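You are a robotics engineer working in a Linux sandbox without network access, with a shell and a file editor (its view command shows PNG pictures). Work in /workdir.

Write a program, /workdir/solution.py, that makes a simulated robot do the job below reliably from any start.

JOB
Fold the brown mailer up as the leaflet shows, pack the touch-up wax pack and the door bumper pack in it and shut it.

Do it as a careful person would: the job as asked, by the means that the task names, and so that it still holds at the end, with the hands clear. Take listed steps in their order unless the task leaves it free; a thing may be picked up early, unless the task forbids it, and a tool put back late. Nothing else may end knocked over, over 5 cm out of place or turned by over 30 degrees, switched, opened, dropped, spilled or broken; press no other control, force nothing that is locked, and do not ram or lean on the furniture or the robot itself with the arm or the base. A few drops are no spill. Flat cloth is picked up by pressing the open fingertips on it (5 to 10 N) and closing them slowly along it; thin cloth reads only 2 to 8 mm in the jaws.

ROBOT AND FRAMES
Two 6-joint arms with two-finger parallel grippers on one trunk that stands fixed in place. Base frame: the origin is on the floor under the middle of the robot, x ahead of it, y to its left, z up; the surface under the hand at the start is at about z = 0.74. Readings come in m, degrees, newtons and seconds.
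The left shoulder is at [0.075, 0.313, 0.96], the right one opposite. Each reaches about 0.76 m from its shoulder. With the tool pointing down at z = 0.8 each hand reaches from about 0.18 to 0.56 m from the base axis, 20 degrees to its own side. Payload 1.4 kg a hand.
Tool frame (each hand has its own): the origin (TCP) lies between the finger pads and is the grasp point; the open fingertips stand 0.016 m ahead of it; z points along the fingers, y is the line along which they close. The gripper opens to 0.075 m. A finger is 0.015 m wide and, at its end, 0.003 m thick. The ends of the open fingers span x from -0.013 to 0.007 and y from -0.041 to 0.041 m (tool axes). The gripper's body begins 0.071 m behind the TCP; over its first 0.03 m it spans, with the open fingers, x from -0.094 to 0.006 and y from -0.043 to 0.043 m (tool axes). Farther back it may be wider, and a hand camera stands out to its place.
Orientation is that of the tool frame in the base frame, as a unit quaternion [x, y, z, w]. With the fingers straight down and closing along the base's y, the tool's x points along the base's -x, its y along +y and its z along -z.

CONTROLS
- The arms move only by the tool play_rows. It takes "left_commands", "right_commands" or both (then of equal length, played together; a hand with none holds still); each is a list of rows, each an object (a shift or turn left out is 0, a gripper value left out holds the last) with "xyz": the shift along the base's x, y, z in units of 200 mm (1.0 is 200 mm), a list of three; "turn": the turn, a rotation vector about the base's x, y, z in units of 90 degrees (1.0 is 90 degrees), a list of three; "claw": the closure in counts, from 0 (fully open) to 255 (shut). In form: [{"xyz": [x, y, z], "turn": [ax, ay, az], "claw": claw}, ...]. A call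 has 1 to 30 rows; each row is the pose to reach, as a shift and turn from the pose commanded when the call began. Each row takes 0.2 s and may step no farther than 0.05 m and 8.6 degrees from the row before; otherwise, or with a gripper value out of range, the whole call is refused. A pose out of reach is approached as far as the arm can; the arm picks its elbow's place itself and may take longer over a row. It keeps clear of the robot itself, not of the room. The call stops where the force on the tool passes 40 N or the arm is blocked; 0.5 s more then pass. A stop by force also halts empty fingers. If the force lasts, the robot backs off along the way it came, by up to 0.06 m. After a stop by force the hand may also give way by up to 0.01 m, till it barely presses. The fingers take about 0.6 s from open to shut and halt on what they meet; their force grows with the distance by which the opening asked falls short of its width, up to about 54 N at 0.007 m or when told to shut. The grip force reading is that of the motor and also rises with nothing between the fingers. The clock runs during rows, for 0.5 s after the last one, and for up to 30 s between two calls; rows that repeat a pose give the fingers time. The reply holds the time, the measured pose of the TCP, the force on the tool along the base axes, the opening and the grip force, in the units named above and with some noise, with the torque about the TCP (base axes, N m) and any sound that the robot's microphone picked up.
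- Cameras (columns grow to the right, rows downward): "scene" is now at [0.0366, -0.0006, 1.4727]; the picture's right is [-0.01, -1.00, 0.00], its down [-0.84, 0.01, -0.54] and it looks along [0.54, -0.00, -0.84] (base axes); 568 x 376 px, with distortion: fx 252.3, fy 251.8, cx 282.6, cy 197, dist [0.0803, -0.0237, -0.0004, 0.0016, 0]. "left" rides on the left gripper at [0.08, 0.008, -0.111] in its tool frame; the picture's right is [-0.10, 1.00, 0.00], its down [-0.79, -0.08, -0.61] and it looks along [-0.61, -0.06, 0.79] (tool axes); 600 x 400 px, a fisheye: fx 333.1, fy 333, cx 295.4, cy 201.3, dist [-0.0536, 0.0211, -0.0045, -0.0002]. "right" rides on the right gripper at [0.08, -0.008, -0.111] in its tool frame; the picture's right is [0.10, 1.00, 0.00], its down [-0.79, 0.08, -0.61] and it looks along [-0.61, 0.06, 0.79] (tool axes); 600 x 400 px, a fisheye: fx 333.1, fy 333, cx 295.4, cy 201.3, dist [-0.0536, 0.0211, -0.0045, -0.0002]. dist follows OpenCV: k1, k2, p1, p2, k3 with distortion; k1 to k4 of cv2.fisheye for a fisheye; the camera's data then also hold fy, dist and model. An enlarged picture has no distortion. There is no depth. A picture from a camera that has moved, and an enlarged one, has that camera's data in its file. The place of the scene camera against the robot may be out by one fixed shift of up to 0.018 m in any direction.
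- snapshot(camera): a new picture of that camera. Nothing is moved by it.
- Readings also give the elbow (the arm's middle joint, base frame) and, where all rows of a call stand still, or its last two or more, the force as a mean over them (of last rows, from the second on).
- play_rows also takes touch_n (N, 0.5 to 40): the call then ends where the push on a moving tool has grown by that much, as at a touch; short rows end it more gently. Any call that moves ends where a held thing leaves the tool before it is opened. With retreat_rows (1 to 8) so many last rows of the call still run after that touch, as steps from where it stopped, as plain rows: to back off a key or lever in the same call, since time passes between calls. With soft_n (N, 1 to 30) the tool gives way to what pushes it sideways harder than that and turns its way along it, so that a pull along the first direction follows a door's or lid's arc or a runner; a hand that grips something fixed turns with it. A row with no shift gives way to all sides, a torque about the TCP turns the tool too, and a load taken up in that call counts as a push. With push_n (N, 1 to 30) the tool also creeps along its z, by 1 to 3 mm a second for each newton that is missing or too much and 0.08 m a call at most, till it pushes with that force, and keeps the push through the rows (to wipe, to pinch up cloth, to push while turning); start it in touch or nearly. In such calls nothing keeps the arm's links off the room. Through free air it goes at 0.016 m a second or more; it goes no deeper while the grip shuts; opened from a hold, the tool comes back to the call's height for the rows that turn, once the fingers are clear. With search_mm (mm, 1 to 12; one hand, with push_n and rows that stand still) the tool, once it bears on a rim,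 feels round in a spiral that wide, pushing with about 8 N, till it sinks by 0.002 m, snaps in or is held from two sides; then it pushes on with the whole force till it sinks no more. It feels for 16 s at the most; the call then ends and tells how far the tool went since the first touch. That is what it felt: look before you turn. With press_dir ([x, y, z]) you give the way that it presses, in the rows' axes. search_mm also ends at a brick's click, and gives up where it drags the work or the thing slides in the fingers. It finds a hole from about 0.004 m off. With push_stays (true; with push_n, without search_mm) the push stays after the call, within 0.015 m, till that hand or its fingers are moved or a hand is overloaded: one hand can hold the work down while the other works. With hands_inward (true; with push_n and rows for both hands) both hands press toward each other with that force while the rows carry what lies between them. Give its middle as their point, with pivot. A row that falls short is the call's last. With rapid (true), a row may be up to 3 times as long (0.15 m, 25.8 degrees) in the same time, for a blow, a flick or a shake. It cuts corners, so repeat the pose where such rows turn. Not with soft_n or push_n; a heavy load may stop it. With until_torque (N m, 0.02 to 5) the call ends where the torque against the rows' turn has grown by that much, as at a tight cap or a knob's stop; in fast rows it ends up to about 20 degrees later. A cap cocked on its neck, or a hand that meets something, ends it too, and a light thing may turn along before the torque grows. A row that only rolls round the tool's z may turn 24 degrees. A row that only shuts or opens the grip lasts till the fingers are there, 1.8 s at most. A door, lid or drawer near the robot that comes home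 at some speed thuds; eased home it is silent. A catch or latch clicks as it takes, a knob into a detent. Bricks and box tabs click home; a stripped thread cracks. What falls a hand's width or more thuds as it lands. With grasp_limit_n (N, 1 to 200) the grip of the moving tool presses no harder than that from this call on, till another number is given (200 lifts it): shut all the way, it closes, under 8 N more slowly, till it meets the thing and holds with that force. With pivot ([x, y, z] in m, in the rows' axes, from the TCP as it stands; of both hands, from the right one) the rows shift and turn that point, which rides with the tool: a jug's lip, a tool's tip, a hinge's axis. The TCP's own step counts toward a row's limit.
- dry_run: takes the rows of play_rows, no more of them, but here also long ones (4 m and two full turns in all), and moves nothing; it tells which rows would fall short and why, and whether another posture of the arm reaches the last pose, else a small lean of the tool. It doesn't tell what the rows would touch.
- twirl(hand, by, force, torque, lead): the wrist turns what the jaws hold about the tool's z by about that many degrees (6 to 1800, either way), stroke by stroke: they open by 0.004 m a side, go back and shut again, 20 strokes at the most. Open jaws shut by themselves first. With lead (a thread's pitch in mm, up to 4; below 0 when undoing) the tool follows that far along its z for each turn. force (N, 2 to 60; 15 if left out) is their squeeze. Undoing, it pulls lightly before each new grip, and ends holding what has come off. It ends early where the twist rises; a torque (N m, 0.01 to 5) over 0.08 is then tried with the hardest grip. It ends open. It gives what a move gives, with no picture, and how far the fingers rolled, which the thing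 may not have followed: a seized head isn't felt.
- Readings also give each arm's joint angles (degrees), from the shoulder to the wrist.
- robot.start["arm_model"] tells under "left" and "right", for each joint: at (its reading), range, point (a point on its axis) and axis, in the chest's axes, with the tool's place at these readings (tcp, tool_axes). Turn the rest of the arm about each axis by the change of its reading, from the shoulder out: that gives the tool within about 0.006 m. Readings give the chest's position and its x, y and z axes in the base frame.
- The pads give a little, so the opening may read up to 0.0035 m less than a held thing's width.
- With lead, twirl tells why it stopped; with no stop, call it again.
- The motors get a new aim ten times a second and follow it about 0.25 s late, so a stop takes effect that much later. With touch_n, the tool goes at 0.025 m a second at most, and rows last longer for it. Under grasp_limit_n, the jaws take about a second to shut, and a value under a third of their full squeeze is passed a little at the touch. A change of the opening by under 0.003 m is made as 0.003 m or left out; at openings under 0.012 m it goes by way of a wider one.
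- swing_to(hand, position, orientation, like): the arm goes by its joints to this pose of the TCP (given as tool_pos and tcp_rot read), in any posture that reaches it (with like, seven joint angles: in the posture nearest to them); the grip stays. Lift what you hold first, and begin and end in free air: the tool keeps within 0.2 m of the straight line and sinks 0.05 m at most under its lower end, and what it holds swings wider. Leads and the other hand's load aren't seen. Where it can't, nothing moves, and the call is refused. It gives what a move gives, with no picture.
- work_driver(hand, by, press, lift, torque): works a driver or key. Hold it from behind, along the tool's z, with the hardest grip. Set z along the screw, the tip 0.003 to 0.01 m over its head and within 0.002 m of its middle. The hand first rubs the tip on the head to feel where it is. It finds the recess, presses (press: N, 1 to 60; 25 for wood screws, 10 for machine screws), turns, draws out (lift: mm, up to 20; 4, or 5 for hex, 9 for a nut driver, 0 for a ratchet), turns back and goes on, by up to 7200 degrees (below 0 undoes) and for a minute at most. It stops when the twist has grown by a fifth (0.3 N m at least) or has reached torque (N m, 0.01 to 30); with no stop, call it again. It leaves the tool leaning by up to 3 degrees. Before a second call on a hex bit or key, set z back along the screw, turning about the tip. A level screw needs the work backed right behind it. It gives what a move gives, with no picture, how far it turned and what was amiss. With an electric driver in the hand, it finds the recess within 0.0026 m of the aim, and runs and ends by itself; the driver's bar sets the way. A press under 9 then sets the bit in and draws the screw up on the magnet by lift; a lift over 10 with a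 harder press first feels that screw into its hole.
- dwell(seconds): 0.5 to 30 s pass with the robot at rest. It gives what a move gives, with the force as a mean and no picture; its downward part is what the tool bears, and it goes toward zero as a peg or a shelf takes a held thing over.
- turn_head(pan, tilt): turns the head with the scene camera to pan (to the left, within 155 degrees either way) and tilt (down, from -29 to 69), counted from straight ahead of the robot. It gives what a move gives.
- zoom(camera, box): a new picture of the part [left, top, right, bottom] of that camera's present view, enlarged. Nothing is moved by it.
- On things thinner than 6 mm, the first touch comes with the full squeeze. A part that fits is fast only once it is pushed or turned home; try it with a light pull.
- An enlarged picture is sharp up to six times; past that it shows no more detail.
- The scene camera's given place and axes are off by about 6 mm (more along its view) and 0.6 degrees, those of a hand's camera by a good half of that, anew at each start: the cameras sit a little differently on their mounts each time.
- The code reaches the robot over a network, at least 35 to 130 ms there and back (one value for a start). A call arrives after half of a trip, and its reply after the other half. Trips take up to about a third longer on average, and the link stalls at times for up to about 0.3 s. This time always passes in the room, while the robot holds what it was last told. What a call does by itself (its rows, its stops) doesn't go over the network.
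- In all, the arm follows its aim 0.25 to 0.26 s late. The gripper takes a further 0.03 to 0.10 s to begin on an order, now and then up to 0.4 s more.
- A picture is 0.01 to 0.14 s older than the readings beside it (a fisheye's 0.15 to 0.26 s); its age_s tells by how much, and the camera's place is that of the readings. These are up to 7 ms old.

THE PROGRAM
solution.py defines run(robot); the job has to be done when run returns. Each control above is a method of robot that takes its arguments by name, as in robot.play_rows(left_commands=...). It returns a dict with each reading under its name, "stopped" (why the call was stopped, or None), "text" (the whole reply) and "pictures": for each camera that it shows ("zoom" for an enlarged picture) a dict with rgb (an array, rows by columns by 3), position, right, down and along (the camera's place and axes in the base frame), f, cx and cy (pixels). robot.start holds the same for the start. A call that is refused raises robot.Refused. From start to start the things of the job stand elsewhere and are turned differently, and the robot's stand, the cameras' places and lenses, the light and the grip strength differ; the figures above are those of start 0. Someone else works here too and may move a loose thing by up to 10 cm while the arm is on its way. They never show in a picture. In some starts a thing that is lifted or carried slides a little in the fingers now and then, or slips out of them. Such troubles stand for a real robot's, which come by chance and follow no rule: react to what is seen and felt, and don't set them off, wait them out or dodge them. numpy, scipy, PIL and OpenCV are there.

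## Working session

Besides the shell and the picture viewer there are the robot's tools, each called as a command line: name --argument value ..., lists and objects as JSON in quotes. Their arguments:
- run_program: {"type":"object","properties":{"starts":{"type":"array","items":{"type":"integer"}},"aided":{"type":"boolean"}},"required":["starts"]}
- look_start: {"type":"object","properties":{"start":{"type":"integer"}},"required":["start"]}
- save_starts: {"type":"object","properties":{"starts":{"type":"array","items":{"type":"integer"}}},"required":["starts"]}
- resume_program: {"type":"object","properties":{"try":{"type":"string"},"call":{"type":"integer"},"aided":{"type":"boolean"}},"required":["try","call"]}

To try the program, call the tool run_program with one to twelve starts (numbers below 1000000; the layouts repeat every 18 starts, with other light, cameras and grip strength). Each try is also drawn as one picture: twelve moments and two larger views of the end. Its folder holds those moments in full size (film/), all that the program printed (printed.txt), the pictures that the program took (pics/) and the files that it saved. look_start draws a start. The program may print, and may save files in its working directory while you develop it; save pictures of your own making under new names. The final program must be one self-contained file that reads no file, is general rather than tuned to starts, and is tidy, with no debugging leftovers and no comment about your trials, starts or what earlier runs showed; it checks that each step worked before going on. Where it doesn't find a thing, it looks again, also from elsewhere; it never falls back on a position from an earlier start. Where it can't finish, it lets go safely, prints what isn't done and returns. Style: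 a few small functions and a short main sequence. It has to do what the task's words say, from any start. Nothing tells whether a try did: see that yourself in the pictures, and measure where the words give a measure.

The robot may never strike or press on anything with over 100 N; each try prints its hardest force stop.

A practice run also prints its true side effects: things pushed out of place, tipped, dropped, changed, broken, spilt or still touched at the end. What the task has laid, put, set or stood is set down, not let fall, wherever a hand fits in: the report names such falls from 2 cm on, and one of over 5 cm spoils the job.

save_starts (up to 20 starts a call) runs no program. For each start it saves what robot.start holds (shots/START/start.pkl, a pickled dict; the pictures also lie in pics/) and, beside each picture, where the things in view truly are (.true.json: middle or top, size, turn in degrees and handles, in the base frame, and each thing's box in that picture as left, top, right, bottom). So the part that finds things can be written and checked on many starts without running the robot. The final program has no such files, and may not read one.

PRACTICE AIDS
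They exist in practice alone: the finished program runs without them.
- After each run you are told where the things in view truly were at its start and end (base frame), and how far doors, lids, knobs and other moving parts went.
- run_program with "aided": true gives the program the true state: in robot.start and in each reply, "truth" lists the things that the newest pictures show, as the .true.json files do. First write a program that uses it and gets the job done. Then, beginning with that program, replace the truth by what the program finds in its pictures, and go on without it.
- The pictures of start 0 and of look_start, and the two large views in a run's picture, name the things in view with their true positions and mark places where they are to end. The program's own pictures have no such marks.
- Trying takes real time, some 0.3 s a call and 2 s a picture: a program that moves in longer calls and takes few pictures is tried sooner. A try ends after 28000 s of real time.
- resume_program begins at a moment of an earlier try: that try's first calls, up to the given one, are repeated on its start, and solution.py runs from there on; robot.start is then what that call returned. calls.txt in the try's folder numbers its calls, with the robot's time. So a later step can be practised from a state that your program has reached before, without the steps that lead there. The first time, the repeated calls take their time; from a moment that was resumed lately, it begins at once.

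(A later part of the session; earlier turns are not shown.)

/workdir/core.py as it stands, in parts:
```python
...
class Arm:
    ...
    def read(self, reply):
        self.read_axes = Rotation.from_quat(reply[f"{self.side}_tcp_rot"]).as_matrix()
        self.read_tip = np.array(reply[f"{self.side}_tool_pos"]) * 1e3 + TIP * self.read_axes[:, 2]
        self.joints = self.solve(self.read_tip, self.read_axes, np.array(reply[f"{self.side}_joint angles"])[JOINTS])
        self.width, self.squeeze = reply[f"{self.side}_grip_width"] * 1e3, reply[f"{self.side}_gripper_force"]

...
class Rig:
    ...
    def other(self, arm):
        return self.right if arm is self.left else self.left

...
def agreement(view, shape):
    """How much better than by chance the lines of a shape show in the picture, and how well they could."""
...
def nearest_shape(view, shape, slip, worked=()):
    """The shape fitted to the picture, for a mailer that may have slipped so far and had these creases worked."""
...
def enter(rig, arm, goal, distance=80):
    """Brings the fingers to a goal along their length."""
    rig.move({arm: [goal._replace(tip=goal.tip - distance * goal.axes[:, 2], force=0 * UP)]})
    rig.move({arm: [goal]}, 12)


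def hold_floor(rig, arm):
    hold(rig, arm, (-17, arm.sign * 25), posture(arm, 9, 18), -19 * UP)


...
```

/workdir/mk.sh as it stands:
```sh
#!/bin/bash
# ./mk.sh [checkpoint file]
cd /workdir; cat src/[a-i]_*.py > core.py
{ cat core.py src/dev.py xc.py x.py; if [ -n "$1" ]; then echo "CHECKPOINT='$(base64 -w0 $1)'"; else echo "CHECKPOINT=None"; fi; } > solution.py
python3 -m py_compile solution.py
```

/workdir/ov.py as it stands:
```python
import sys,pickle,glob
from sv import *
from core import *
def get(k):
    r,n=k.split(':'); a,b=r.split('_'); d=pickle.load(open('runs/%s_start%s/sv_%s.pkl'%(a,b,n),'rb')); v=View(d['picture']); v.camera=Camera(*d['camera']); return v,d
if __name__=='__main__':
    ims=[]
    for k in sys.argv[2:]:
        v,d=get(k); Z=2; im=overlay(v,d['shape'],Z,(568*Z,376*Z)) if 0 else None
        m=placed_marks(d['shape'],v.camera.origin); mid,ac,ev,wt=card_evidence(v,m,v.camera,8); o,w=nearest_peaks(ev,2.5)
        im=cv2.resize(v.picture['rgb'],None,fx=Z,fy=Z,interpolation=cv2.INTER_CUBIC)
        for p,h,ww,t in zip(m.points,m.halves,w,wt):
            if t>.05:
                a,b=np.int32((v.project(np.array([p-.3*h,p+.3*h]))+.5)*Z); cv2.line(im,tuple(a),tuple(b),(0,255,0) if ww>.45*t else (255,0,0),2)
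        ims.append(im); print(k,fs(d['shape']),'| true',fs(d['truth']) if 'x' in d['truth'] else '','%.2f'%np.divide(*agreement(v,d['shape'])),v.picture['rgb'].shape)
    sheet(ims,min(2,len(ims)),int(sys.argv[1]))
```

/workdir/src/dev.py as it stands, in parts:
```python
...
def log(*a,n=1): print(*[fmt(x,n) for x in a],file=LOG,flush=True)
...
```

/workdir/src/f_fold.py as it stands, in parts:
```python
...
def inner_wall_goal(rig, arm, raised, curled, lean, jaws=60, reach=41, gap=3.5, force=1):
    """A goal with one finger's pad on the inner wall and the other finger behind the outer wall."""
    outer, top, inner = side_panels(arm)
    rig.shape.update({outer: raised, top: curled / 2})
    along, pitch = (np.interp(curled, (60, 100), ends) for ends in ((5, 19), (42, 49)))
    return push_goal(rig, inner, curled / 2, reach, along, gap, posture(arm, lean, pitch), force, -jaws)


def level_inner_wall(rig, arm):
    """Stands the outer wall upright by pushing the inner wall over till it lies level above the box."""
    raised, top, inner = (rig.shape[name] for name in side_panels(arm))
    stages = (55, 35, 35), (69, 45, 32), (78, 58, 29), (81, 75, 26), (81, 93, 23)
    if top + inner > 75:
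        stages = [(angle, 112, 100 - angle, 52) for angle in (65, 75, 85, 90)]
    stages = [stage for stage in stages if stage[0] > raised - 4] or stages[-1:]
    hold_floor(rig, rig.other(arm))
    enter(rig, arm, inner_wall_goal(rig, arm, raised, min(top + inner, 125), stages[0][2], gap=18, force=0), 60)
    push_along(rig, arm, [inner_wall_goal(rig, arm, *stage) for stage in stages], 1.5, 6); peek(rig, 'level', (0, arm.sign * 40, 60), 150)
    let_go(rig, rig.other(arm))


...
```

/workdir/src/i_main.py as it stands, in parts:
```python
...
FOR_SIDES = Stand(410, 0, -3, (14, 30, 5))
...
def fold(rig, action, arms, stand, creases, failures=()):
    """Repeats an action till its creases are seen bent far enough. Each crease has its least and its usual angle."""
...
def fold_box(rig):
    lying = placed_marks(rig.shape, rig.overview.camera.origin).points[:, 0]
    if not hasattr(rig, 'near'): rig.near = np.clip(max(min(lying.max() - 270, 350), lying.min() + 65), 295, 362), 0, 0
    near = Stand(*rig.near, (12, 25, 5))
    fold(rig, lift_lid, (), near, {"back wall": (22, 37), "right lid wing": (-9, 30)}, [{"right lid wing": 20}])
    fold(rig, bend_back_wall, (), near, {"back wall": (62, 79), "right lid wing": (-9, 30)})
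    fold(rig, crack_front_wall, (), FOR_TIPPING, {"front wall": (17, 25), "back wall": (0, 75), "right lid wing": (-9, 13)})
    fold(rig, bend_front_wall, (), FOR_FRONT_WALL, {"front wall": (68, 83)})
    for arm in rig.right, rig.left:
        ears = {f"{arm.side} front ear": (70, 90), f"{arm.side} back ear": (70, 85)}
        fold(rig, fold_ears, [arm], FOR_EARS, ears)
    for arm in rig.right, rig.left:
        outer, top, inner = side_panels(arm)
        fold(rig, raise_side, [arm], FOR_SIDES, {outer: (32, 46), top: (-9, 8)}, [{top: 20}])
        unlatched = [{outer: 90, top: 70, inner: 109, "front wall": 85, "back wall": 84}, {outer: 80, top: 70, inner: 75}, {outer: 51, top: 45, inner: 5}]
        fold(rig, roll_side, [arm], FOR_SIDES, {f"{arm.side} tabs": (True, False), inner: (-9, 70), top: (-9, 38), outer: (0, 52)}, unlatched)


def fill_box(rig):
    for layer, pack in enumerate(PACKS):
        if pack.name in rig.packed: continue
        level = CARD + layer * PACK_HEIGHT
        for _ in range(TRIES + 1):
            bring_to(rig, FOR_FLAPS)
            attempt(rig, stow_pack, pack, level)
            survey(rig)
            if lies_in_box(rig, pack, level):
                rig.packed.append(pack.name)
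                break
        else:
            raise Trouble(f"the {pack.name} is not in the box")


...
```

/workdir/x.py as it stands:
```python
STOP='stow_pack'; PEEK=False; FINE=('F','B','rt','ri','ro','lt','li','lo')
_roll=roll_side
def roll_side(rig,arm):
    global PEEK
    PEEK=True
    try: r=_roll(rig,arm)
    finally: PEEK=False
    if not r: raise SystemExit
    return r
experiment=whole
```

```bash
cd /workdir; cat > t_f.py <<'E'
import sys
from ov import *
for k in sys.argv[1:]:
    v,d=get(k); side='right' if any('right' in n for n in d['worked']) else 'left'; o,t,i=[side+' '+p for p in('outer wall','wall top','inner wall')]
    tr=d['truth']; print(k,'true',[tr.get(n) for n in(o,t,i,'front wall','back wall')],'got',[round(d['shape'][n]) for n in(o,t,i)])
    for g in (90,70,109),(54,52,61),(52,36,72),(80,70,75),(51,45,5):
        s=nearest_shape(v,{**d['before'],o:g[0],t:g[1],i:g[2],'front wall':83,'back wall':83},7,[o,t,i])
        print('  ',g,'->',[round(s[n]) for n in(o,t,i)],'%.1f/%.0f'%agreement(v,s),'%.0f %.0f %.1f'%(s['x'],s['y'],s['yaw']))
E
ls runs/098_start1/sv_* runs/097_start[1239]/sv_3* | tr '\n' ' '; python3 t_f.py 098_1:304 097_1:307 097_3:307 097_9:310 097_2:362; python3 ov.py 1000 098_1:304
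```

```text
runs/097_start1/sv_307.pkl runs/097_start1/sv_342.pkl runs/097_start2/sv_362.pkl runs/097_start2/sv_389.pkl runs/097_start2/sv_396.pkl runs/097_start3/sv_307.pkl runs/097_start3/sv_342.pkl runs/097_start3/sv_349.pkl runs/097_start9/sv_310.pkl runs/097_start9/sv_363.pkl runs/097_start9/sv_370.pkl runs/098_start1/sv_304.pkl runs/098_start1/sv_356.pkl runs/098_start1/sv_384.pkl runs/098_start1/sv_391.pkl runs/098_start1/sv_453.pkl 098_1:304 true [55.0, 54.0, 60.0, 81.30972569028178, 81.87186705984999] got [88, 71, 94]
   (90, 70, 109) -> [89, 70, 109] 14.4/139 405 -5 -5.9
   (54, 52, 61) -> [55, 54, 63] 19.7/142 405 -5 -6.0
   (52, 36, 72) -> [57, 41, 76] 19.2/142 405 -5 -6.0
   (80, 70, 75) -> [84, 71, 76] 14.3/138 405 -5 -5.9
   (51, 45, 5) -> [51, 46, 6] 11.9/151 405 -5 -5.9
097_1:307 true [89.8, 69.6, 109.0, 83.07303735891007, None] got [97, 70, 109]
   (90, 70, 109) -> [97, 70, 109] 18.5/145 407 -6 -1.4
   (54, 52, 61) -> [51, 50, 59] 18.7/145 407 -7 -1.4
   (52, 36, 72) -> [52, 37, 73] 18.3/144 407 -7 -1.4
   (80, 70, 75) -> [83, 71, 76] 18.6/145 407 -6 -1.4
   (51, 45, 5) -> [51, 45, 5] 14.8/156 407 -7 -1.4
097_3:307 true [89.6, 93.6, 85.8, 88.29104974592394, None] got [96, 70, 109]
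   (90, 70, 109) -> [90, 70, 109] 21.7/138 405 -8 -3.7
   (54, 52, 61) -> [48, 51, 61] 19.3/141 405 -8 -3.7
   (52, 36, 72) -> [51, 37, 73] 19.3/141 405 -8 -3.7
   (80, 70, 75) -> [83, 71, 76] 18.3/140 405 -8 -3.8
   (51, 45, 5) -> [51, 45, 5] 15.6/151 405 -8 -3.7
097_9:310 true [89.6, 70.1, 105.7, 83.06664876169998, 85.39152097639773] got [96, 71, 109]
   (90, 70, 109) -> [96, 71, 109] 19.7/132 408 -4 -2.6
   (54, 52, 61) -> [52, 48, 58] 16.7/140 408 -5 -2.6
   (52, 36, 72) -> [53, 34, 70] 16.7/140 408 -5 -2.6
   (80, 70, 75) -> [89, 73, 78] 19.0/133 408 -5 -2.7
   (51, 45, 5) -> [51, 45, 5] 15.0/149 408 -5 -2.6
097_2:362 true [89.6, 80.1, 99.2, 87.08337287700442, 82.99460787900232] got [90, 71, 105]
   (90, 70, 109) -> [93, 71, 109] 25.2/131 414 -6 -6.8
   (54, 52, 61) -> [49, 48, 57] 25.0/132 414 -6 -6.7
   (52, 36, 72) -> [50, 34, 70] 25.2/133 414 -6 -6.7
   (80, 70, 75) -> [83, 68, 73] 24.7/133 414 -6 -6.8
   (51, 45, 5) -> [53, 46, 6] 20.1/145 414 -6 -6.8
098_1:304 405.1 -4.9 -5.9 F=81 B=83 lfe=88 rfe=87 lbe=87 rbe=86 ro=88 rt=71 ri=94 L=-3 rw=10 | true 412.0 -11.0 -7.0 F=81 B=82 lfe=76 rfe=85 rbe=86 ro=55 rt=54 ri=60 L=-1 rw=9 0.12 (377, 568, 3)
```

View /workdir/tmp/a.png

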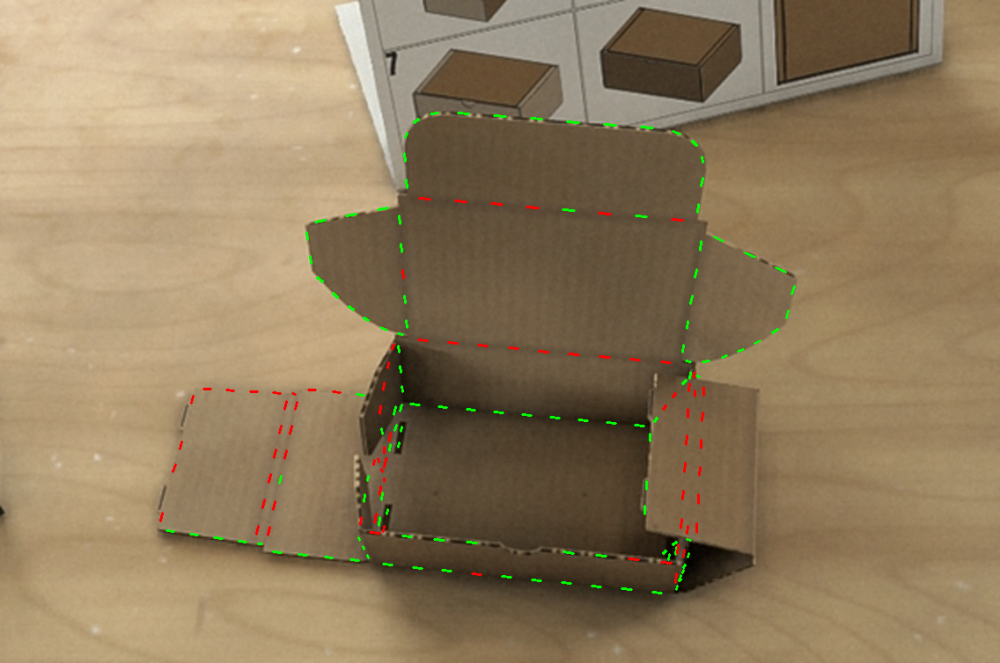

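```bash
cd /workdir; python3 - <<'E'
p='src/f_fold.py'; s=open(p).read()
s=s.replace('''    stages = (55, 35, 35), (69, 45, 32), (78, 58, 29), (81, 75, 26), (81, 93, 23)
    if top + inner > 75:
        stages = [(angle, 112, 100 - angle, 52) for angle in (65, 75, 85, 90)]
    stages = [stage for stage in stages if stage[0] > raised - 4] or stages[-1:]
    hold_floor(rig, rig.other(arm))
    enter(rig, arm, inner_wall_goal(rig, arm, raised, min(top + inner, 125), stages[0][2], gap=18, force=0), 60)
''','''    raised, curled = min(raised, 55), min(top + inner, 112)
    stages = (55, 35, 35), (69, 45, 32), (78, 58, 29), (81, 75, 26), (81, 93, 23)
    if curled > 75:
        stages = [(angle, 112, 100 - angle, 54) for angle in (65, 75, 85, 90)]
    hold_floor(rig, rig.other(arm))
    enter(rig, arm, inner_wall_goal(rig, arm, raised, curled, 35, gap=18, force=0), 60)
''')
open(p,'w').write(s)
p='src/i_main.py'; s=open(p).read()
i=s.index("        unlatched = "); j=s.index("\n\ndef fill_box")
s=s[:i]+'''        unlatched = [{outer: a, top: b, inner: c, "front wall": 84, "back wall": 84} for a, b, c in ((90, 70, 109), (54, 48, 64), (51, 45, 5))]
        fold(rig, roll_side, [arm], FOR_SIDES, {f"{arm.side} tabs": (True, False)}, unlatched)
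'''+s[j:]
open(p,'w').write(s)
E
sed -i "s/STOP='stow_pack'/STOP='none'/; /if not r: raise/d" x.py; ./mk.sh; cat > sm.sh <<'E'
#!/bin/bash
# ./sm.sh NNN: one line per start: repeated actions, troubles, outcome
for r in $(ls -d runs/$1_*); do echo "## ${r#runs/}: $(grep -E "^==|TROUBLE|GAVE|DONE|Error|passed its|blocked" $r/log.txt | sed -E 's/== //; s/\(the readings.*//; s/; the commanded.*//; s/a move was cut short.*//; s/play_rows stopped in row//; s/the force on the tool passed its limit at//; s/_(front_wall|back_wall|box|side|pack|lid)//' | tr '\n' ' ' | cut -c1-${W:-800})"; done
E
chmod +x sm.sh
```

```text
(no output)
```

run_program --starts '[6,7,8,10,12,13,14]' --aided true

```text
start 6: the program ran to its end; ended at 1090 s after 472 calls; force stops 0; side effects: none; picture: runs/100_start6/film.png
truly, at the start (base frame, m): brown mailer middle [0.307, -0.071, 0.741], turned -114.0 degrees; touch-up wax pack middle [0.434, 0.258, 0.749], turned -87.0 degrees; brown mailer inside top [0.311, -0.073, 0.743], turned -114.0 degrees; door bumper pack middle [0.446, -0.473, 0.749], turned -2.0 degrees; brown mailer left front ear middle [0.276, 0.069, 0.741], turned to -0.0 degrees (shut 90.0, open 0.0); brown mailer right back ear middle [0.339, -0.212, 0.741], turned to 0.0 degrees (shut 90.0, open 0.0); brown mailer right wall top middle [0.241, -0.217, 0.741], turned to 0.0 degrees (shut 90.0, open 0.0); brown mailer right outer wall middle [0.256, -0.185, 0.741], turned to -0.0 degrees (shut 90.0, open 0.0); brown mailer left outer wall middle [0.359, 0.042, 0.741], turned to -0.0 degrees (shut 90.0, open 0.0); brown mailer right inner wall middle [0.227, -0.248, 0.741], turned to 0.0 degrees (shut 90.0, open 0.0); brown mailer front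 wall middle [0.228, -0.035, 0.741], turned to 0.0 degrees (shut 90.0, open 0.0); brown mailer left wall top middle [0.374, 0.074, 0.741], turned to 0.0 degrees (shut 90.0, open 0.0); brown mailer right lid wing middle [0.423, -0.24, 0.741], turned to 0.0 degrees (shut 90.0, open 0.0); brown mailer left inner wall middle [0.388, 0.105, 0.741], turned to 0.0 degrees (shut 90.0, open 0.0); brown mailer back wall middle [0.388, -0.108, 0.741], turned to -0.0 degrees (shut 90.0, open 0.0); brown mailer right front ear middle [0.181, -0.14, 0.741], turned to -0.0 degrees (shut 90.0, open 0.0)
truly, at the end (base frame, m): brown mailer middle [0.536, 0.141, 0.741], turned -104.0 degrees; touch-up wax pack middle [0.531, 0.144, 0.752], turned -101.0 degrees; brown mailer inside top [0.54, 0.14, 0.743], turned -104.0 degrees; door bumper pack middle [0.531, 0.134, 0.77], turned 77.0 degrees; cabinet hinge carton middle [0.32, 0.73, 0.832], turned 180.0 degrees; brown mailer tuck flap middle [0.514, 0.146, 0.917], turned to 7.5 degrees (shut 90.0, open 0.0); brown mailer left lid wing middle [0.561, 0.219, 0.838], turned to 89.7 degrees (shut 90.0, open 0.0); brown mailer left wall top middle [0.557, 0.228, 0.804], turned to 90.9 degrees (shut 90.0, open 0.0); brown mailer front wall middle [0.481, 0.154, 0.773], turned to 89.7 degrees (shut 90.0, open 0.0); brown mailer left outer wall middle [0.558, 0.231, 0.773], turned to 89.6 degrees (shut 90.0, open 0.0); brown mailer left inner wall middle [0.556, 0.224, 0.773], turned to 88.5 degrees (shut 90.0, open 0.0); brown mailer lid middle [0.561, 0.134, 0.85], turned to 32.8 degrees (shut 90.0, open 0.0)
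truly, parts that move: brown mailer left front ear turns from 90 (shut) to 0 (open) degrees: -0 at the start, -4.9 to 148 on the way, 89.5 at the end; brown mailer right back ear turns from 90 (shut) to 0 (open) degrees: 0 at the start, -5.1 to 145.1 on the way, 89.5 at the end; brown mailer right wall top turns from 90 (shut) to 0 (open) degrees: 0 at the start, -0.1 to 99.6 on the way, 93.3 at the end; brown mailer right outer wall turns from 90 (shut) to 0 (open) degrees: -0 at the start, -0.2 to 96.8 on the way, 89.6 at the end; brown mailer left outer wall turns from 90 (shut) to 0 (open) degrees: -0 at the start, -0 to 90.4 on the way, 89.6 at the end; brown mailer right inner wall turns from 90 (shut) to 0 (open) degrees: 0 at the start, 0 to 86.1 on the way, 86.1 at the end; brown mailer front wall turns from 90 (shut) to 0 (open) degrees: 0 at the start, 0 to 137.3 on the way, 89.7 at the end; brown mailer left wall top turns from 90 (shut) to 0 (open) degrees: 0 at the start, -0.1 to 99.3 on the way, 90.9 at the end
clear_pack: the touch-up wax pack is not in the fingers

start 7: the program ran to its end; ended at 944 s after 524 calls; force stops 0; side effects: none; picture: runs/100_start7/film.png
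truly, at the start (base frame, m): brown mailer middle [0.441, 0.05, 0.741], turned -98.0 degrees; touch-up wax pack middle [0.524, 0.394, 0.749], turned 113.0 degrees; brown mailer inside top [0.445, 0.049, 0.743], turned -98.0 degrees; door bumper pack middle [0.547, -0.296, 0.749], turned -129.0 degrees; brown mailer left front ear middle [0.37, 0.175, 0.741], turned to -0.0 degrees (shut 90.0, open 0.0); brown mailer left outer wall middle [0.458, 0.174, 0.741], turned to -0.0 degrees (shut 90.0, open 0.0); brown mailer left wall top middle [0.462, 0.208, 0.741], turned to 0.0 degrees (shut 90.0, open 0.0); brown mailer left inner wall middle [0.467, 0.242, 0.741], turned to 0.0 degrees (shut 90.0, open 0.0); brown mailer front wall middle [0.354, 0.062, 0.741], turned to 0.0 degrees (shut 90.0, open 0.0); brown mailer left back ear middle [0.542, 0.152, 0.741], turned to 0.0 degrees (shut 90.0, open 0.0); brown mailer back wall middle [0.528, 0.038, 0.741], turned to -0.0 degrees (shut 90.0, open 0.0); brown mailer right front ear middle [0.339, -0.052, 0.741], turned to -0.0 degrees (shut 90.0, open 0.0); brown mailer right outer wall middle [0.424, -0.074, 0.741], turned to -0.0 degrees (shut 90.0, open 0.0); brown mailer left lid wing middle [0.628, 0.13, 0.741], turned to 0.0 degrees (shut 90.0, open 0.0); brown mailer right wall top middle [0.419, -0.109, 0.741], turned to 0.0 degrees (shut 90.0, open 0.0); brown mailer right back ear middle [0.511, -0.076, 0.741], turned to 0.0 degrees (shut 90.0, open 0.0)
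truly, at the end (base frame, m): brown mailer middle [0.407, -0.001, 0.741], turned -89.0 degrees; touch-up wax pack middle [0.524, 0.394, 0.749], turned 113.0 degrees; brown mailer inside top [0.411, -0.001, 0.743], turned -89.0 degrees; door bumper pack middle [0.413, -0.367, 0.749], turned -130.0 degrees; brown mailer left inner wall middle [0.405, 0.193, 0.742], turned to -0.0 degrees (shut 90.0, open 0.0); brown mailer left wall top middle [0.405, 0.159, 0.742], turned to -0.2 degrees (shut 90.0, open 0.0); brown mailer right wall top middle [0.408, -0.091, 0.806], turned to 69.8 degrees (shut 90.0, open 0.0); brown mailer right lid wing middle [0.477, -0.105, 0.859], turned to 8.8 degrees (shut 90.0, open 0.0); brown mailer right front ear middle [0.373, -0.091, 0.775], turned to 89.5 degrees (shut 90.0, open 0.0); brown mailer left front ear middle [0.371, 0.09, 0.775], turned to 86.9 degrees (shut 90.0, open 0.0); brown mailer left lid wing middle [0.478, 0.105, 0.859], turned to 0.1 degrees (shut 90.0, open 0.0); brown mailer left outer wall middle [0.406, 0.124, 0.742], turned to 0.6 degrees (shut 90.0, open 0.0); brown mailer right outer wall middle [0.408, -0.094, 0.773], turned to 89.7 degrees (shut 90.0, open 0.0); brown mailer right inner wall middle [0.408, -0.086, 0.776], turned to 106.9 degrees (shut 90.0, open 0.0); brown mailer right back ear middle [0.444, -0.091, 0.775], turned to 89.5 degrees (shut 90.0, open 0.0); brown mailer left back ear middle [0.442, 0.092, 0.775], turned to 84.2 degrees (shut 90.0, open 0.0)
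truly, parts that move: brown mailer left front ear turns from 90 (shut) to 0 (open) degrees: -0 at the start, -8.7 to 148.4 on the way, 86.9 at the end; brown mailer left outer wall turns from 90 (shut) to 0 (open) degrees: -0 at the start, -0.7 to 2.6 on the way, 0.6 at the end; brown mailer left wall top turns from 90 (shut) to 0 (open) degrees: 0 at the start, -0.2 to 0.6 on the way, -0.2 at the end; brown mailer left inner wall turns from 90 (shut) to 0 (open) degrees: 0 at the start, 0 to 0.5 on the way, -0 at the end; brown mailer front wall turns from 90 (shut) to 0 (open) degrees: 0 at the start, 0 to 139.1 on the way, 82.5 at the end; brown mailer left back ear turns from 90 (shut) to 0 (open) degrees: 0 at the start, -7.8 to 144.2 on the way, 84.2 at the end; brown mailer back wall turns from 90 (shut) to 0 (open) degrees: -0 at the start, -0 to 139.9 on the way, 82.5 at the end; brown mailer right front ear turns from 90 (shut) to 0 (open) degrees: -0 at the start, -8.7 to 147.1 on the way, 89.5 at the end

start 8: the program ran to its end; ended at 1251 s after 551 calls; force stops 0; side effects: none; picture: runs/100_start8/film.png
truly, at the start (base frame, m): brown mailer middle [0.453, -0.1, 0.741], turned -120.0 degrees; touch-up wax pack middle [0.571, 0.252, 0.749], turned -66.0 degrees; brown mailer inside top [0.457, -0.102, 0.743], turned -120.0 degrees; door bumper pack middle [0.568, -0.398, 0.749], turned -104.0 degrees; brown mailer right inner wall middle [0.357, -0.268, 0.741], turned to 0.0 degrees (shut 90.0, open 0.0); brown mailer right wall top middle [0.374, -0.239, 0.741], turned to 0.0 degrees (shut 90.0, open 0.0); brown mailer right outer wall middle [0.391, -0.208, 0.741], turned to -0.0 degrees (shut 90.0, open 0.0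); brown mailer right back ear middle [0.471, -0.243, 0.741], turned to 0.0 degrees (shut 90.0, open 0.0); brown mailer right front ear middle [0.321, -0.157, 0.741], turned to -0.0 degrees (shut 90.0, open 0.0); cabinet hinge carton middle [0.47, 0.78, 0.832], turned 180.0 degrees
truly, at the end (base frame, m): brown mailer middle [0.375, 0.001, 0.741], turned -75.0 degrees; touch-up wax pack middle [0.376, 0.009, 0.752], turned -74.0 degrees; brown mailer left wall top middle [0.351, 0.088, 0.804], turned to 90.4 degrees (shut 90.0, open 0.0); brown mailer left outer wall middle [0.35, 0.091, 0.773], turned to 89.6 degrees (shut 90.0, open 0.0); brown mailer right wall top middle [0.399, -0.086, 0.804], turned to 94.4 degrees (shut 90.0, open 0.0); brown mailer left inner wall middle [0.352, 0.084, 0.773], turned to 88.9 degrees (shut 90.0, open 0.0); brown mailer left front ear middle [0.32, 0.079, 0.772], turned to 89.5 degrees (shut 90.0, open 0.0); brown mailer left lid wing middle [0.354, 0.081, 0.779], turned to 89.1 degrees (shut 90.0, open 0.0); brown mailer right outer wall middle [0.399, -0.089, 0.773], turned to 89.6 degrees (shut 90.0, open 0.0); brown mailer right inner wall middle [0.398, -0.082, 0.773], turned to 84.9 degrees (shut 90.0, open 0.0); brown mailer right lid wing middle [0.397, -0.077, 0.779], turned to 91.7 degrees (shut 90.0, open 0.0); cabinet hinge carton middle [0.47, 0.78, 0.832], turned 180.0 degrees
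truly, parts that move: brown mailer right inner wall turns from 90 (shut) to 0 (open) degrees: 0 at the start, 0 to 84.9 on the way, 84.9 at the end; brown mailer right wall top turns from 90 (shut) to 0 (open) degrees: 0 at the start, -0.1 to 99 on the way, 94.4 at the end; brown mailer right outer wall turns from 90 (shut) to 0 (open) degrees: -0 at the start, -0.3 to 93.8 on the way, 89.6 at the end; brown mailer right back ear turns from 90 (shut) to 0 (open) degrees: 0 at the start, -8.3 to 143.7 on the way, 89.5 at the end; brown mailer right front ear turns from 90 (shut) to 0 (open) degrees: -0 at the start, -17.9 to 147.1 on the way, 89.5 at the end; brown mailer right lid wing turns from 90 (shut) to 0 (open) degrees: 0 at the start, -3.6 to 154.9 on the way, 91.7 at the end; brown mailer back wall turns from 90 (shut) to 0 (open) degrees: -0 at the start, -0 to 140.1 on the way, 91.2 at the end; brown mailer front wall turns from 90 (shut) to 0 (open) degrees: 0 at the start, -0.1 to 142.9 on the way, 89.2 at the end
stow_pack: the touch-up wax pack is not in the fingers
stow_pack: a pack lies out of reach
stow_pack: a pack lies out of reach
stow_pack: a move was cut short (out of reach)

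start 10: the program ran to its end; ended at 709 s after 312 calls; force stops 1, the hardest at 40 N; side effects: none; picture: runs/100_start10/film.png
truly, at the start (base frame, m): brown mailer middle [0.417, 0.057, 0.741], turned -63.0 degrees; touch-up wax pack middle [0.502, 0.408, 0.749], turned -34.0 degrees; brown mailer inside top [0.42, 0.059, 0.743], turned -63.0 degrees; door bumper pack middle [0.56, -0.247, 0.749], turned -110.0 degrees; brown mailer left wall top middle [0.343, 0.199, 0.741], turned to 0.0 degrees (shut 90.0, open 0.0); brown mailer left outer wall middle [0.359, 0.168, 0.741], turned to -0.0 degrees (shut 90.0, open 0.0); brown mailer left inner wall middle [0.327, 0.229, 0.741], turned to 0.0 degrees (shut 90.0, open 0.0); brown mailer left back ear middle [0.441, 0.199, 0.741], turned to 0.0 degrees (shut 90.0, open 0.0); brown mailer left front ear middle [0.287, 0.119, 0.741], turned to -0.0 degrees (shut 90.0, open 0.0); brown mailer left lid wing middle [0.523, 0.231, 0.741], turned to 0.0 degrees (shut 90.0, open 0.0); brown mailer back wall middle [0.495, 0.097, 0.741], turned to -0.0 degrees (shut 90.0, open 0.0); brown mailer front wall middle [0.339, 0.017, 0.741], turned to 0.0 degrees (shut 90.0, open 0.0); brown mailer lid middle [0.571, 0.137, 0.741], turned to -0.0 degrees (shut 90.0, open 0.0); brown mailer right back ear middle [0.546, -0.005, 0.741], turned to 0.0 degrees (shut 90.0, open 0.0); brown mailer tuck flap middle [0.645, 0.175, 0.741], turned to -0.0 degrees (shut 90.0, open 0.0); brown mailer right outer wall middle [0.474, -0.054, 0.741], turned to -0.0 degrees (shut 90.0, open 0.0)
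truly, at the end (base frame, m): brown mailer middle [0.413, 0.001, 0.742], turned -93.0 degrees; touch-up wax pack middle [0.502, 0.408, 0.749], turned -34.0 degrees; brown mailer inside top [0.417, 0.001, 0.743], turned -93.0 degrees; door bumper pack middle [0.433, -0.368, 0.749], turned -110.0 degrees; brown mailer right inner wall middle [0.402, -0.193, 0.742], turned to 0.0 degrees (shut 90.0, open 0.0); brown mailer left inner wall middle [0.425, 0.195, 0.742], turned to 0.0 degrees (shut 90.0, open 0.0); brown mailer right wall top middle [0.404, -0.158, 0.742], turned to 0.3 degrees (shut 90.0, open 0.0); brown mailer left wall top middle [0.423, 0.161, 0.742], turned to 0.3 degrees (shut 90.0, open 0.0); brown mailer right outer wall middle [0.406, -0.124, 0.741], turned to -0.0 degrees (shut 90.0, open 0.0); brown mailer right front ear middle [0.37, -0.088, 0.776], turned to 86.9 degrees (shut 90.0, open 0.0); brown mailer right lid wing middle [0.511, -0.11, 0.85], turned to 9.4 degrees (shut 90.0, open 0.0); brown mailer left front ear middle [0.38, 0.09, 0.776], turned to 97.5 degrees (shut 90.0, open 0.0); brown mailer left outer wall middle [0.421, 0.126, 0.742], turned to 0.0 degrees (shut 90.0, open 0.0); brown mailer right back ear middle [0.455, -0.094, 0.779], turned to 84.5 degrees (shut 90.0, open 0.0); brown mailer left back ear middle [0.465, 0.091, 0.779], turned to 83.1 degrees (shut 90.0, open 0.0); brown mailer left lid wing middle [0.527, 0.1, 0.848], turned to 0.1 degrees (shut 90.0, open 0.0)
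truly, parts that move: brown mailer left wall top turns from 90 (shut) to 0 (open) degrees: 0 at the start, -0.1 to 0.4 on the way, 0.3 at the end; brown mailer left outer wall turns from 90 (shut) to 0 (open) degrees: -0 at the start, -2.1 to 4.9 on the way, 0 at the end; brown mailer left inner wall turns from 90 (shut) to 0 (open) degrees: 0 at the start, 0 to 0.1 on the way, 0 at the end; brown mailer left back ear turns from 90 (shut) to 0 (open) degrees: 0 at the start, -7.3 to 140.6 on the way, 83.1 at the end; brown mailer left front ear turns from 90 (shut) to 0 (open) degrees: -0 at the start, -10.3 to 163.8 on the way, 97.5 at the end; brown mailer left lid wing turns from 90 (shut) to 0 (open) degrees: 0 at the start, 0 to 0.1 on the way, 0.1 at the end; brown mailer back wall turns from 90 (shut) to 0 (open) degrees: -0 at the start, -0 to 139.7 on the way, 64.7 at the end; brown mailer front wall turns from 90 (shut) to 0 (open) degrees: 0 at the start, 0 to 139.9 on the way, 79 at the end
bend_front_wall: a move was cut short (stopped in row 10 (right hand): the force on the tool passed its limit at 40 N (the readings are from after the stop); the commanded pose is now the measured one)

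start 12: the program ran to its end; ended at 1090 s after 490 calls; force stops 0; side effects: none; picture: runs/100_start12/film.png
truly, at the start (base frame, m): brown mailer middle [0.381, 0.055, 0.741], turned -96.0 degrees; touch-up wax pack middle [0.463, 0.4, 0.749], turned 107.0 degrees; brown mailer inside top [0.385, 0.055, 0.743], turned -96.0 degrees; door bumper pack middle [0.495, -0.31, 0.749], turned -171.0 degrees; brown mailer left outer wall middle [0.394, 0.179, 0.741], turned to -0.0 degrees (shut 90.0, open 0.0); brown mailer left front ear middle [0.307, 0.179, 0.741], turned to -0.0 degrees (shut 90.0, open 0.0); brown mailer left wall top middle [0.398, 0.214, 0.741], turned to 0.0 degrees (shut 90.0, open 0.0); brown mailer left inner wall middle [0.401, 0.248, 0.741], turned to 0.0 degrees (shut 90.0, open 0.0); brown mailer front wall middle [0.293, 0.064, 0.741], turned to 0.0 degrees (shut 90.0, open 0.0); brown mailer left back ear middle [0.479, 0.16, 0.741], turned to 0.0 degrees (shut 90.0, open 0.0); brown mailer back wall middle [0.468, 0.046, 0.741], turned to -0.0 degrees (shut 90.0, open 0.0); brown mailer left lid wing middle [0.566, 0.141, 0.741], turned to 0.0 degrees (shut 90.0, open 0.0); brown mailer right front ear middle [0.282, -0.05, 0.741], turned to -0.0 degrees (shut 90.0, open 0.0); brown mailer right outer wall middle [0.367, -0.069, 0.741], turned to -0.0 degrees (shut 90.0, open 0.0); brown mailer lid middle [0.554, 0.037, 0.741], turned to -0.0 degrees (shut 90.0, open 0.0); brown mailer right back ear middle [0.455, -0.068, 0.741], turned to 0.0 degrees (shut 90.0, open 0.0)
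truly, at the end (base frame, m): brown mailer middle [0.373, 0.009, 0.741], turned -74.0 degrees; touch-up wax pack middle [0.375, 0.018, 0.752], turned 106.0 degrees; brown mailer left wall top middle [0.348, 0.096, 0.804], turned to 90.8 degrees (shut 90.0, open 0.0); brown mailer left outer wall middle [0.347, 0.099, 0.773], turned to 89.6 degrees (shut 90.0, open 0.0); brown mailer left inner wall middle [0.349, 0.092, 0.773], turned to 88.5 degrees (shut 90.0, open 0.0); brown mailer right wall top middle [0.398, -0.078, 0.805], turned to 88.8 degrees (shut 90.0, open 0.0); brown mailer left lid wing middle [0.352, 0.087, 0.779], turned to 92.3 degrees (shut 90.0, open 0.0); brown mailer right outer wall middle [0.399, -0.081, 0.773], turned to 89.6 degrees (shut 90.0, open 0.0); brown mailer right inner wall middle [0.397, -0.074, 0.774], turned to 90.6 degrees (shut 90.0, open 0.0); brown mailer right lid wing middle [0.397, -0.07, 0.779], turned to 89.1 degrees (shut 90.0, open 0.0)
truly, parts that move: brown mailer left outer wall turns from 90 (shut) to 0 (open) degrees: -0 at the start, -0 to 90.4 on the way, 89.6 at the end; brown mailer left front ear turns from 90 (shut) to 0 (open) degrees: -0 at the start, -7.2 to 150.6 on the way, 89.5 at the end; brown mailer left wall top turns from 90 (shut) to 0 (open) degrees: 0 at the start, -0.1 to 99.1 on the way, 90.8 at the end; brown mailer left inner wall turns from 90 (shut) to 0 (open) degrees: 0 at the start, 0 to 109.3 on the way, 88.5 at the end; brown mailer front wall turns from 90 (shut) to 0 (open) degrees: 0 at the start, 0 to 138.4 on the way, 89.4 at the end; brown mailer left back ear turns from 90 (shut) to 0 (open) degrees: 0 at the start, -8.7 to 143.2 on the way, 89.5 at the end; brown mailer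 back wall turns from 90 (shut) to 0 (open) degrees: -0 at the start, -0 to 140.4 on the way, 90.9 at the end; brown mailer left lid wing turns from 90 (shut) to 0 (open) degrees: 0 at the start, 0 to 155.8 on the way, 92.3 at the end

start 13: the program ran to its end; ended at 1000 s after 521 calls; force stops 0; side effects: none; picture: runs/100_start13/film.png
truly, at the start (base frame, m): brown mailer middle [0.36, -0.082, 0.741], turned -80.0 degrees; touch-up wax pack middle [0.491, 0.249, 0.749], turned 37.0 degrees; brown mailer inside top [0.364, -0.081, 0.743], turned -80.0 degrees; door bumper pack middle [0.507, -0.299, 0.749], turned 75.0 degrees; brown mailer right inner wall middle [0.392, -0.273, 0.741], turned to 0.0 degrees (shut 90.0, open 0.0); brown mailer right front ear middle [0.294, -0.21, 0.741], turned to -0.0 degrees (shut 90.0, open 0.0); brown mailer left inner wall middle [0.328, 0.109, 0.741], turned to 0.0 degrees (shut 90.0, open 0.0); brown mailer right wall top middle [0.386, -0.24, 0.741], turned to 0.0 degrees (shut 90.0, open 0.0); brown mailer right outer wall middle [0.381, -0.205, 0.741], turned to -0.0 degrees (shut 90.0, open 0.0); black bar pull middle [0.531, 0.75, 0.825], turned -95.0 degrees; brown mailer left wall top middle [0.333, 0.076, 0.741], turned to 0.0 degrees (shut 90.0, open 0.0); cabinet hinge carton middle [0.37, 0.83, 0.832], turned 180.0 degrees; brown mailer left outer wall middle [0.339, 0.041, 0.741], turned to -0.0 degrees (shut 90.0, open 0.0)
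truly, at the end (base frame, m): brown mailer middle [0.41, -0.008, 0.741], turned -96.0 degrees; touch-up wax pack middle [0.429, 0.37, 0.749], turned 37.0 degrees; brown mailer inside top [0.414, -0.008, 0.743], turned -96.0 degrees; door bumper pack middle [0.419, -0.415, 0.749], turned 76.0 degrees; brown mailer right inner wall middle [0.394, -0.173, 0.787], turned to 62.9 degrees (shut 90.0, open 0.0); brown mailer right wall top middle [0.395, -0.165, 0.756], turned to 6.8 degrees (shut 90.0, open 0.0); brown mailer left inner wall middle [0.429, 0.186, 0.743], turned to 0.4 degrees (shut 90.0, open 0.0); brown mailer right front ear middle [0.364, -0.102, 0.774], turned to 70.2 degrees (shut 90.0, open 0.0); brown mailer right lid wing middle [0.492, -0.121, 0.854], turned to 9.7 degrees (shut 90.0, open 0.0); brown mailer left wall top middle [0.426, 0.151, 0.742], turned to 0.4 degrees (shut 90.0, open 0.0); brown mailer right outer wall middle [0.398, -0.131, 0.748], turned to 11.8 degrees (shut 90.0, open 0.0); brown mailer left front ear middle [0.384, 0.09, 0.775], turned to 78.3 degrees (shut 90.0, open 0.0)
truly, parts that move: brown mailer right inner wall turns from 90 (shut) to 0 (open) degrees: 0 at the start, 0 to 132.1 on the way, 62.9 at the end; brown mailer right front ear turns from 90 (shut) to 0 (open) degrees: -0 at the start, -10.5 to 147 on the way, 70.2 at the end; brown mailer left inner wall turns from 90 (shut) to 0 (open) degrees: 0 at the start, 0 to 0.4 on the way, 0.4 at the end; brown mailer right wall top turns from 90 (shut) to 0 (open) degrees: 0 at the start, 0 to 90.6 on the way, 6.8 at the end; brown mailer right outer wall turns from 90 (shut) to 0 (open) degrees: -0 at the start, -0 to 94.9 on the way, 11.8 at the end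; brown mailer left wall top turns from 90 (shut) to 0 (open) degrees: 0 at the start, -0.1 to 0.4 on the way, 0.4 at the end; brown mailer left outer wall turns from 90 (shut) to 0 (open) degrees: -0 at the start, -0.7 to 2.5 on the way, 0.3 at the end; brown mailer right back ear turns from 90 (shut) to 0 (open) degrees: 0 at the start, -4.7 to 147 on the way, 86.7 at the end

start 14: the program ran to its end; ended at 439 s after 188 calls; force stops 4, the hardest at 40 N; side effects: none; picture: runs/100_start14/film.png
truly, at the start (base frame, m): brown mailer middle [0.293, 0.115, 0.741], turned -106.0 degrees; touch-up wax pack middle [0.396, 0.398, 0.749], turned -94.0 degrees; brown mailer inside top [0.297, 0.114, 0.743], turned -106.0 degrees; door bumper pack middle [0.469, -0.27, 0.749], turned -34.0 degrees; cabinet hinge carton middle [0.32, 0.88, 0.832], turned 180.0 degrees; black bar pull middle [0.481, 0.8, 0.825], turned -95.0 degrees; brown mailer left inner wall middle [0.347, 0.302, 0.741], turned to 0.0 degrees (shut 90.0, open 0.0); brown mailer left wall top middle [0.337, 0.269, 0.741], turned to 0.0 degrees (shut 90.0, open 0.0); brown mailer left front ear middle [0.242, 0.25, 0.741], turned to -0.0 degrees (shut 90.0, open 0.0); brown mailer left outer wall middle [0.328, 0.235, 0.741], turned to -0.0 degrees (shut 90.0, open 0.0)
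truly, at the end (base frame, m): brown mailer middle [0.417, -0.001, 0.741], turned -93.0 degrees; touch-up wax pack middle [0.396, 0.398, 0.749], turned -94.0 degrees; brown mailer inside top [0.421, -0.001, 0.743], turned -93.0 degrees; door bumper pack middle [0.428, -0.365, 0.749], turned -35.0 degrees; brown mailer right inner wall middle [0.408, -0.195, 0.742], turned to 0.0 degrees (shut 90.0, open 0.0); brown mailer right wall top middle [0.41, -0.161, 0.742], turned to -0.0 degrees (shut 90.0, open 0.0); brown mailer right front ear middle [0.327, -0.112, 0.752], turned to 0.3 degrees (shut 90.0, open 0.0); brown mailer right lid wing middle [0.49, -0.11, 0.858], turned to 9.2 degrees (shut 90.0, open 0.0); brown mailer right outer wall middle [0.411, -0.126, 0.742], turned to 0.0 degrees (shut 90.0, open 0.0); brown mailer left inner wall middle [0.426, 0.193, 0.742], turned to 0.0 degrees (shut 90.0, open 0.0); brown mailer right back ear middle [0.475, -0.119, 0.771], turned to -1.1 degrees (shut 90.0, open 0.0); brown mailer left front ear middle [0.338, 0.118, 0.752], turned to 1.1 degrees (shut 90.0, open 0.0); brown mailer left wall top middle [0.425, 0.158, 0.742], turned to -0.1 degrees (shut 90.0, open 0.0); brown mailer left lid wing middle [0.504, 0.1, 0.857], turned to 0.1 degrees (shut 90.0, open 0.0); brown mailer left outer wall middle [0.423, 0.124, 0.742], turned to 0.0 degrees (shut 90.0, open 0.0)
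truly, parts that move: brown mailer left inner wall turns from 90 (shut) to 0 (open) degrees: 0 at the start, 0 to 0.1 on the way, 0 at the end; brown mailer left wall top turns from 90 (shut) to 0 (open) degrees: 0 at the start, -0.1 to 0.4 on the way, -0.1 at the end; brown mailer left front ear turns from 90 (shut) to 0 (open) degrees: -0 at the start, -0 to 2.4 on the way, 1.1 at the end; brown mailer left outer wall turns from 90 (shut) to 0 (open) degrees: -0 at the start, -0 to 2.5 on the way, 0 at the end; brown mailer left back ear turns from 90 (shut) to 0 (open) degrees: 0 at the start, -8 to 0 on the way, -1.1 at the end; brown mailer front wall turns from 90 (shut) to 0 (open) degrees: 0 at the start, 0 to 47.7 on the way, 19.3 at the end; brown mailer left lid wing turns from 90 (shut) to 0 (open) degrees: 0 at the start, 0 to 0.1 on the way, 0.1 at the end; brown mailer back wall turns from 90 (shut) to 0 (open) degrees: -0 at the start, -0 to 140 on the way, 77.7 at the end
bend_front_wall: a move was cut short (stopped in row 10 (right hand): the force on the tool passed its limit at 40 N (the readings are from after the stop); the commanded pose is now the measured one)
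bend_front_wall: a move was cut short (stopped in row 9 (right hand): the force on the tool passed its limit at 40 N (the readings are from after the stop); the commanded pose is now the measured one)
bend_front_wall: a move was cut short (stopped in row 10 (right hand): the force on the tool passed its limit at 40 N (the readings are from after the stop); the commanded pose is now the measured one)
bend_front_wall: a move was cut short (stopped in row 10 (right hand): the force on the tool passed its limit at 40 N (the readings are from after the stop); the commanded pose is now the measured one)
```

```bash
cd /workdir; ./sm.sh 100
```

```text
## 100_start10: 054_clear_d 069_slide 075_slide 080_lift 106_bend 126_slide 132_crack 147_slide 152_bend 157  10 (right hand):  40 N  TROUBLE  161_bend 184_fold_ears_r 216_fold_ears_l 248_carry 255_fold_ears_l 274_fold_ears_l 293_fold_ears_l GAVE UP the left front ear stays unfolded 
## 100_start12: 054_slide 059_lift 084_bend 104_slide 109_crack 124_slide 129_bend 152_carry 159_fold_ears_r 191_fold_ears_l 223_raise_r 247_roll_r 293_raise_l 318_raise_l 342_roll_l 372_carry 379_stow_t 396_stow_d 414_fold_wing_l 434_fold_wing_r 454_fold_tuck_r 464_carry 471_shut DONE 
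## 100_start13: 051_clear_t 068_clear_d 083_slide 089_lift 114_bend 134_slide 140_crack 155_slide 160_bend 183_carry 190_fold_ears_r 222_fold_ears_l 254_raise_r 278_roll_r 350_roll_r 379  7 (right hand): the arm was blocked (hand on something outside) 386_roll_r 450_carry 457_roll_r GAVE UP the right tabs stays unfolded 
## 100_start14: 054_clear_d 069_slide 075_lift 100_bend 120_slide 126_slide 131_crack 146_slide 151_bend 156  10 (right hand):  40 N  TROUBLE  160_bend 165  9 (right hand):  40 N  TROUBLE  169_bend 174  10 (right hand):  40 N  TROUBLE  178_bend 183  10 (right hand):  40 N  TROUBLE  GAVE UP the front wall stays unfolded 
## 100_start6: 051_clear_t TROUBLE the touch-up wax pack is not in the fingers 062_clear_t 079_slide 085_lift 110_bend 129_slide 135_slide 140_crack 155_slide 160_bend 183_carry 190_fold_ears_r 222_fold_ears_l 254_raise_r 278_roll_r 307_raise_l 331_roll_l 360_carry 367_stow_t 384_stow_d 402_fold_wing_l 422_fold_wing_r 442_fold_tuck_r 454_carry 463_carry GAVE UP the mailer's shape can't be made out 
## 100_start7: 054_clear_d 069_slide 075_slide 080_lift 105_bend 125_slide 130_crack 145_slide 150_bend 172_carry 179_fold_ears_r 211_fold_ears_l 243_raise_r 267_roll_r 338_roll_r 400_roll_r 462_roll_r GAVE UP the right tabs stays unfolded 
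## 100_start8: 051_clear_t 068_slide 074_slide 079_lift 105_bend 125_slide 130_crack 145_slide 150_crack 165_slide 170_crack 185_bend 208_fold_ears_r 240_fold_ears_l 272_raise_r 297_roll_r 326_raise_l 351_roll_l 380_carry 387_stow_t TROUBLE the touch-up wax pack is not in the fingers 399_stow_t 416_stow_d TROUBLE a pack lies out of reach 427_stow_d TROUBLE a pack lies out of reach 438_stow_d TROUBLE  457_stow_d 475_fold_wing_l 495_fold_wing_r 515_fold_tuck_r 525_carry 532_shut DONE 
```

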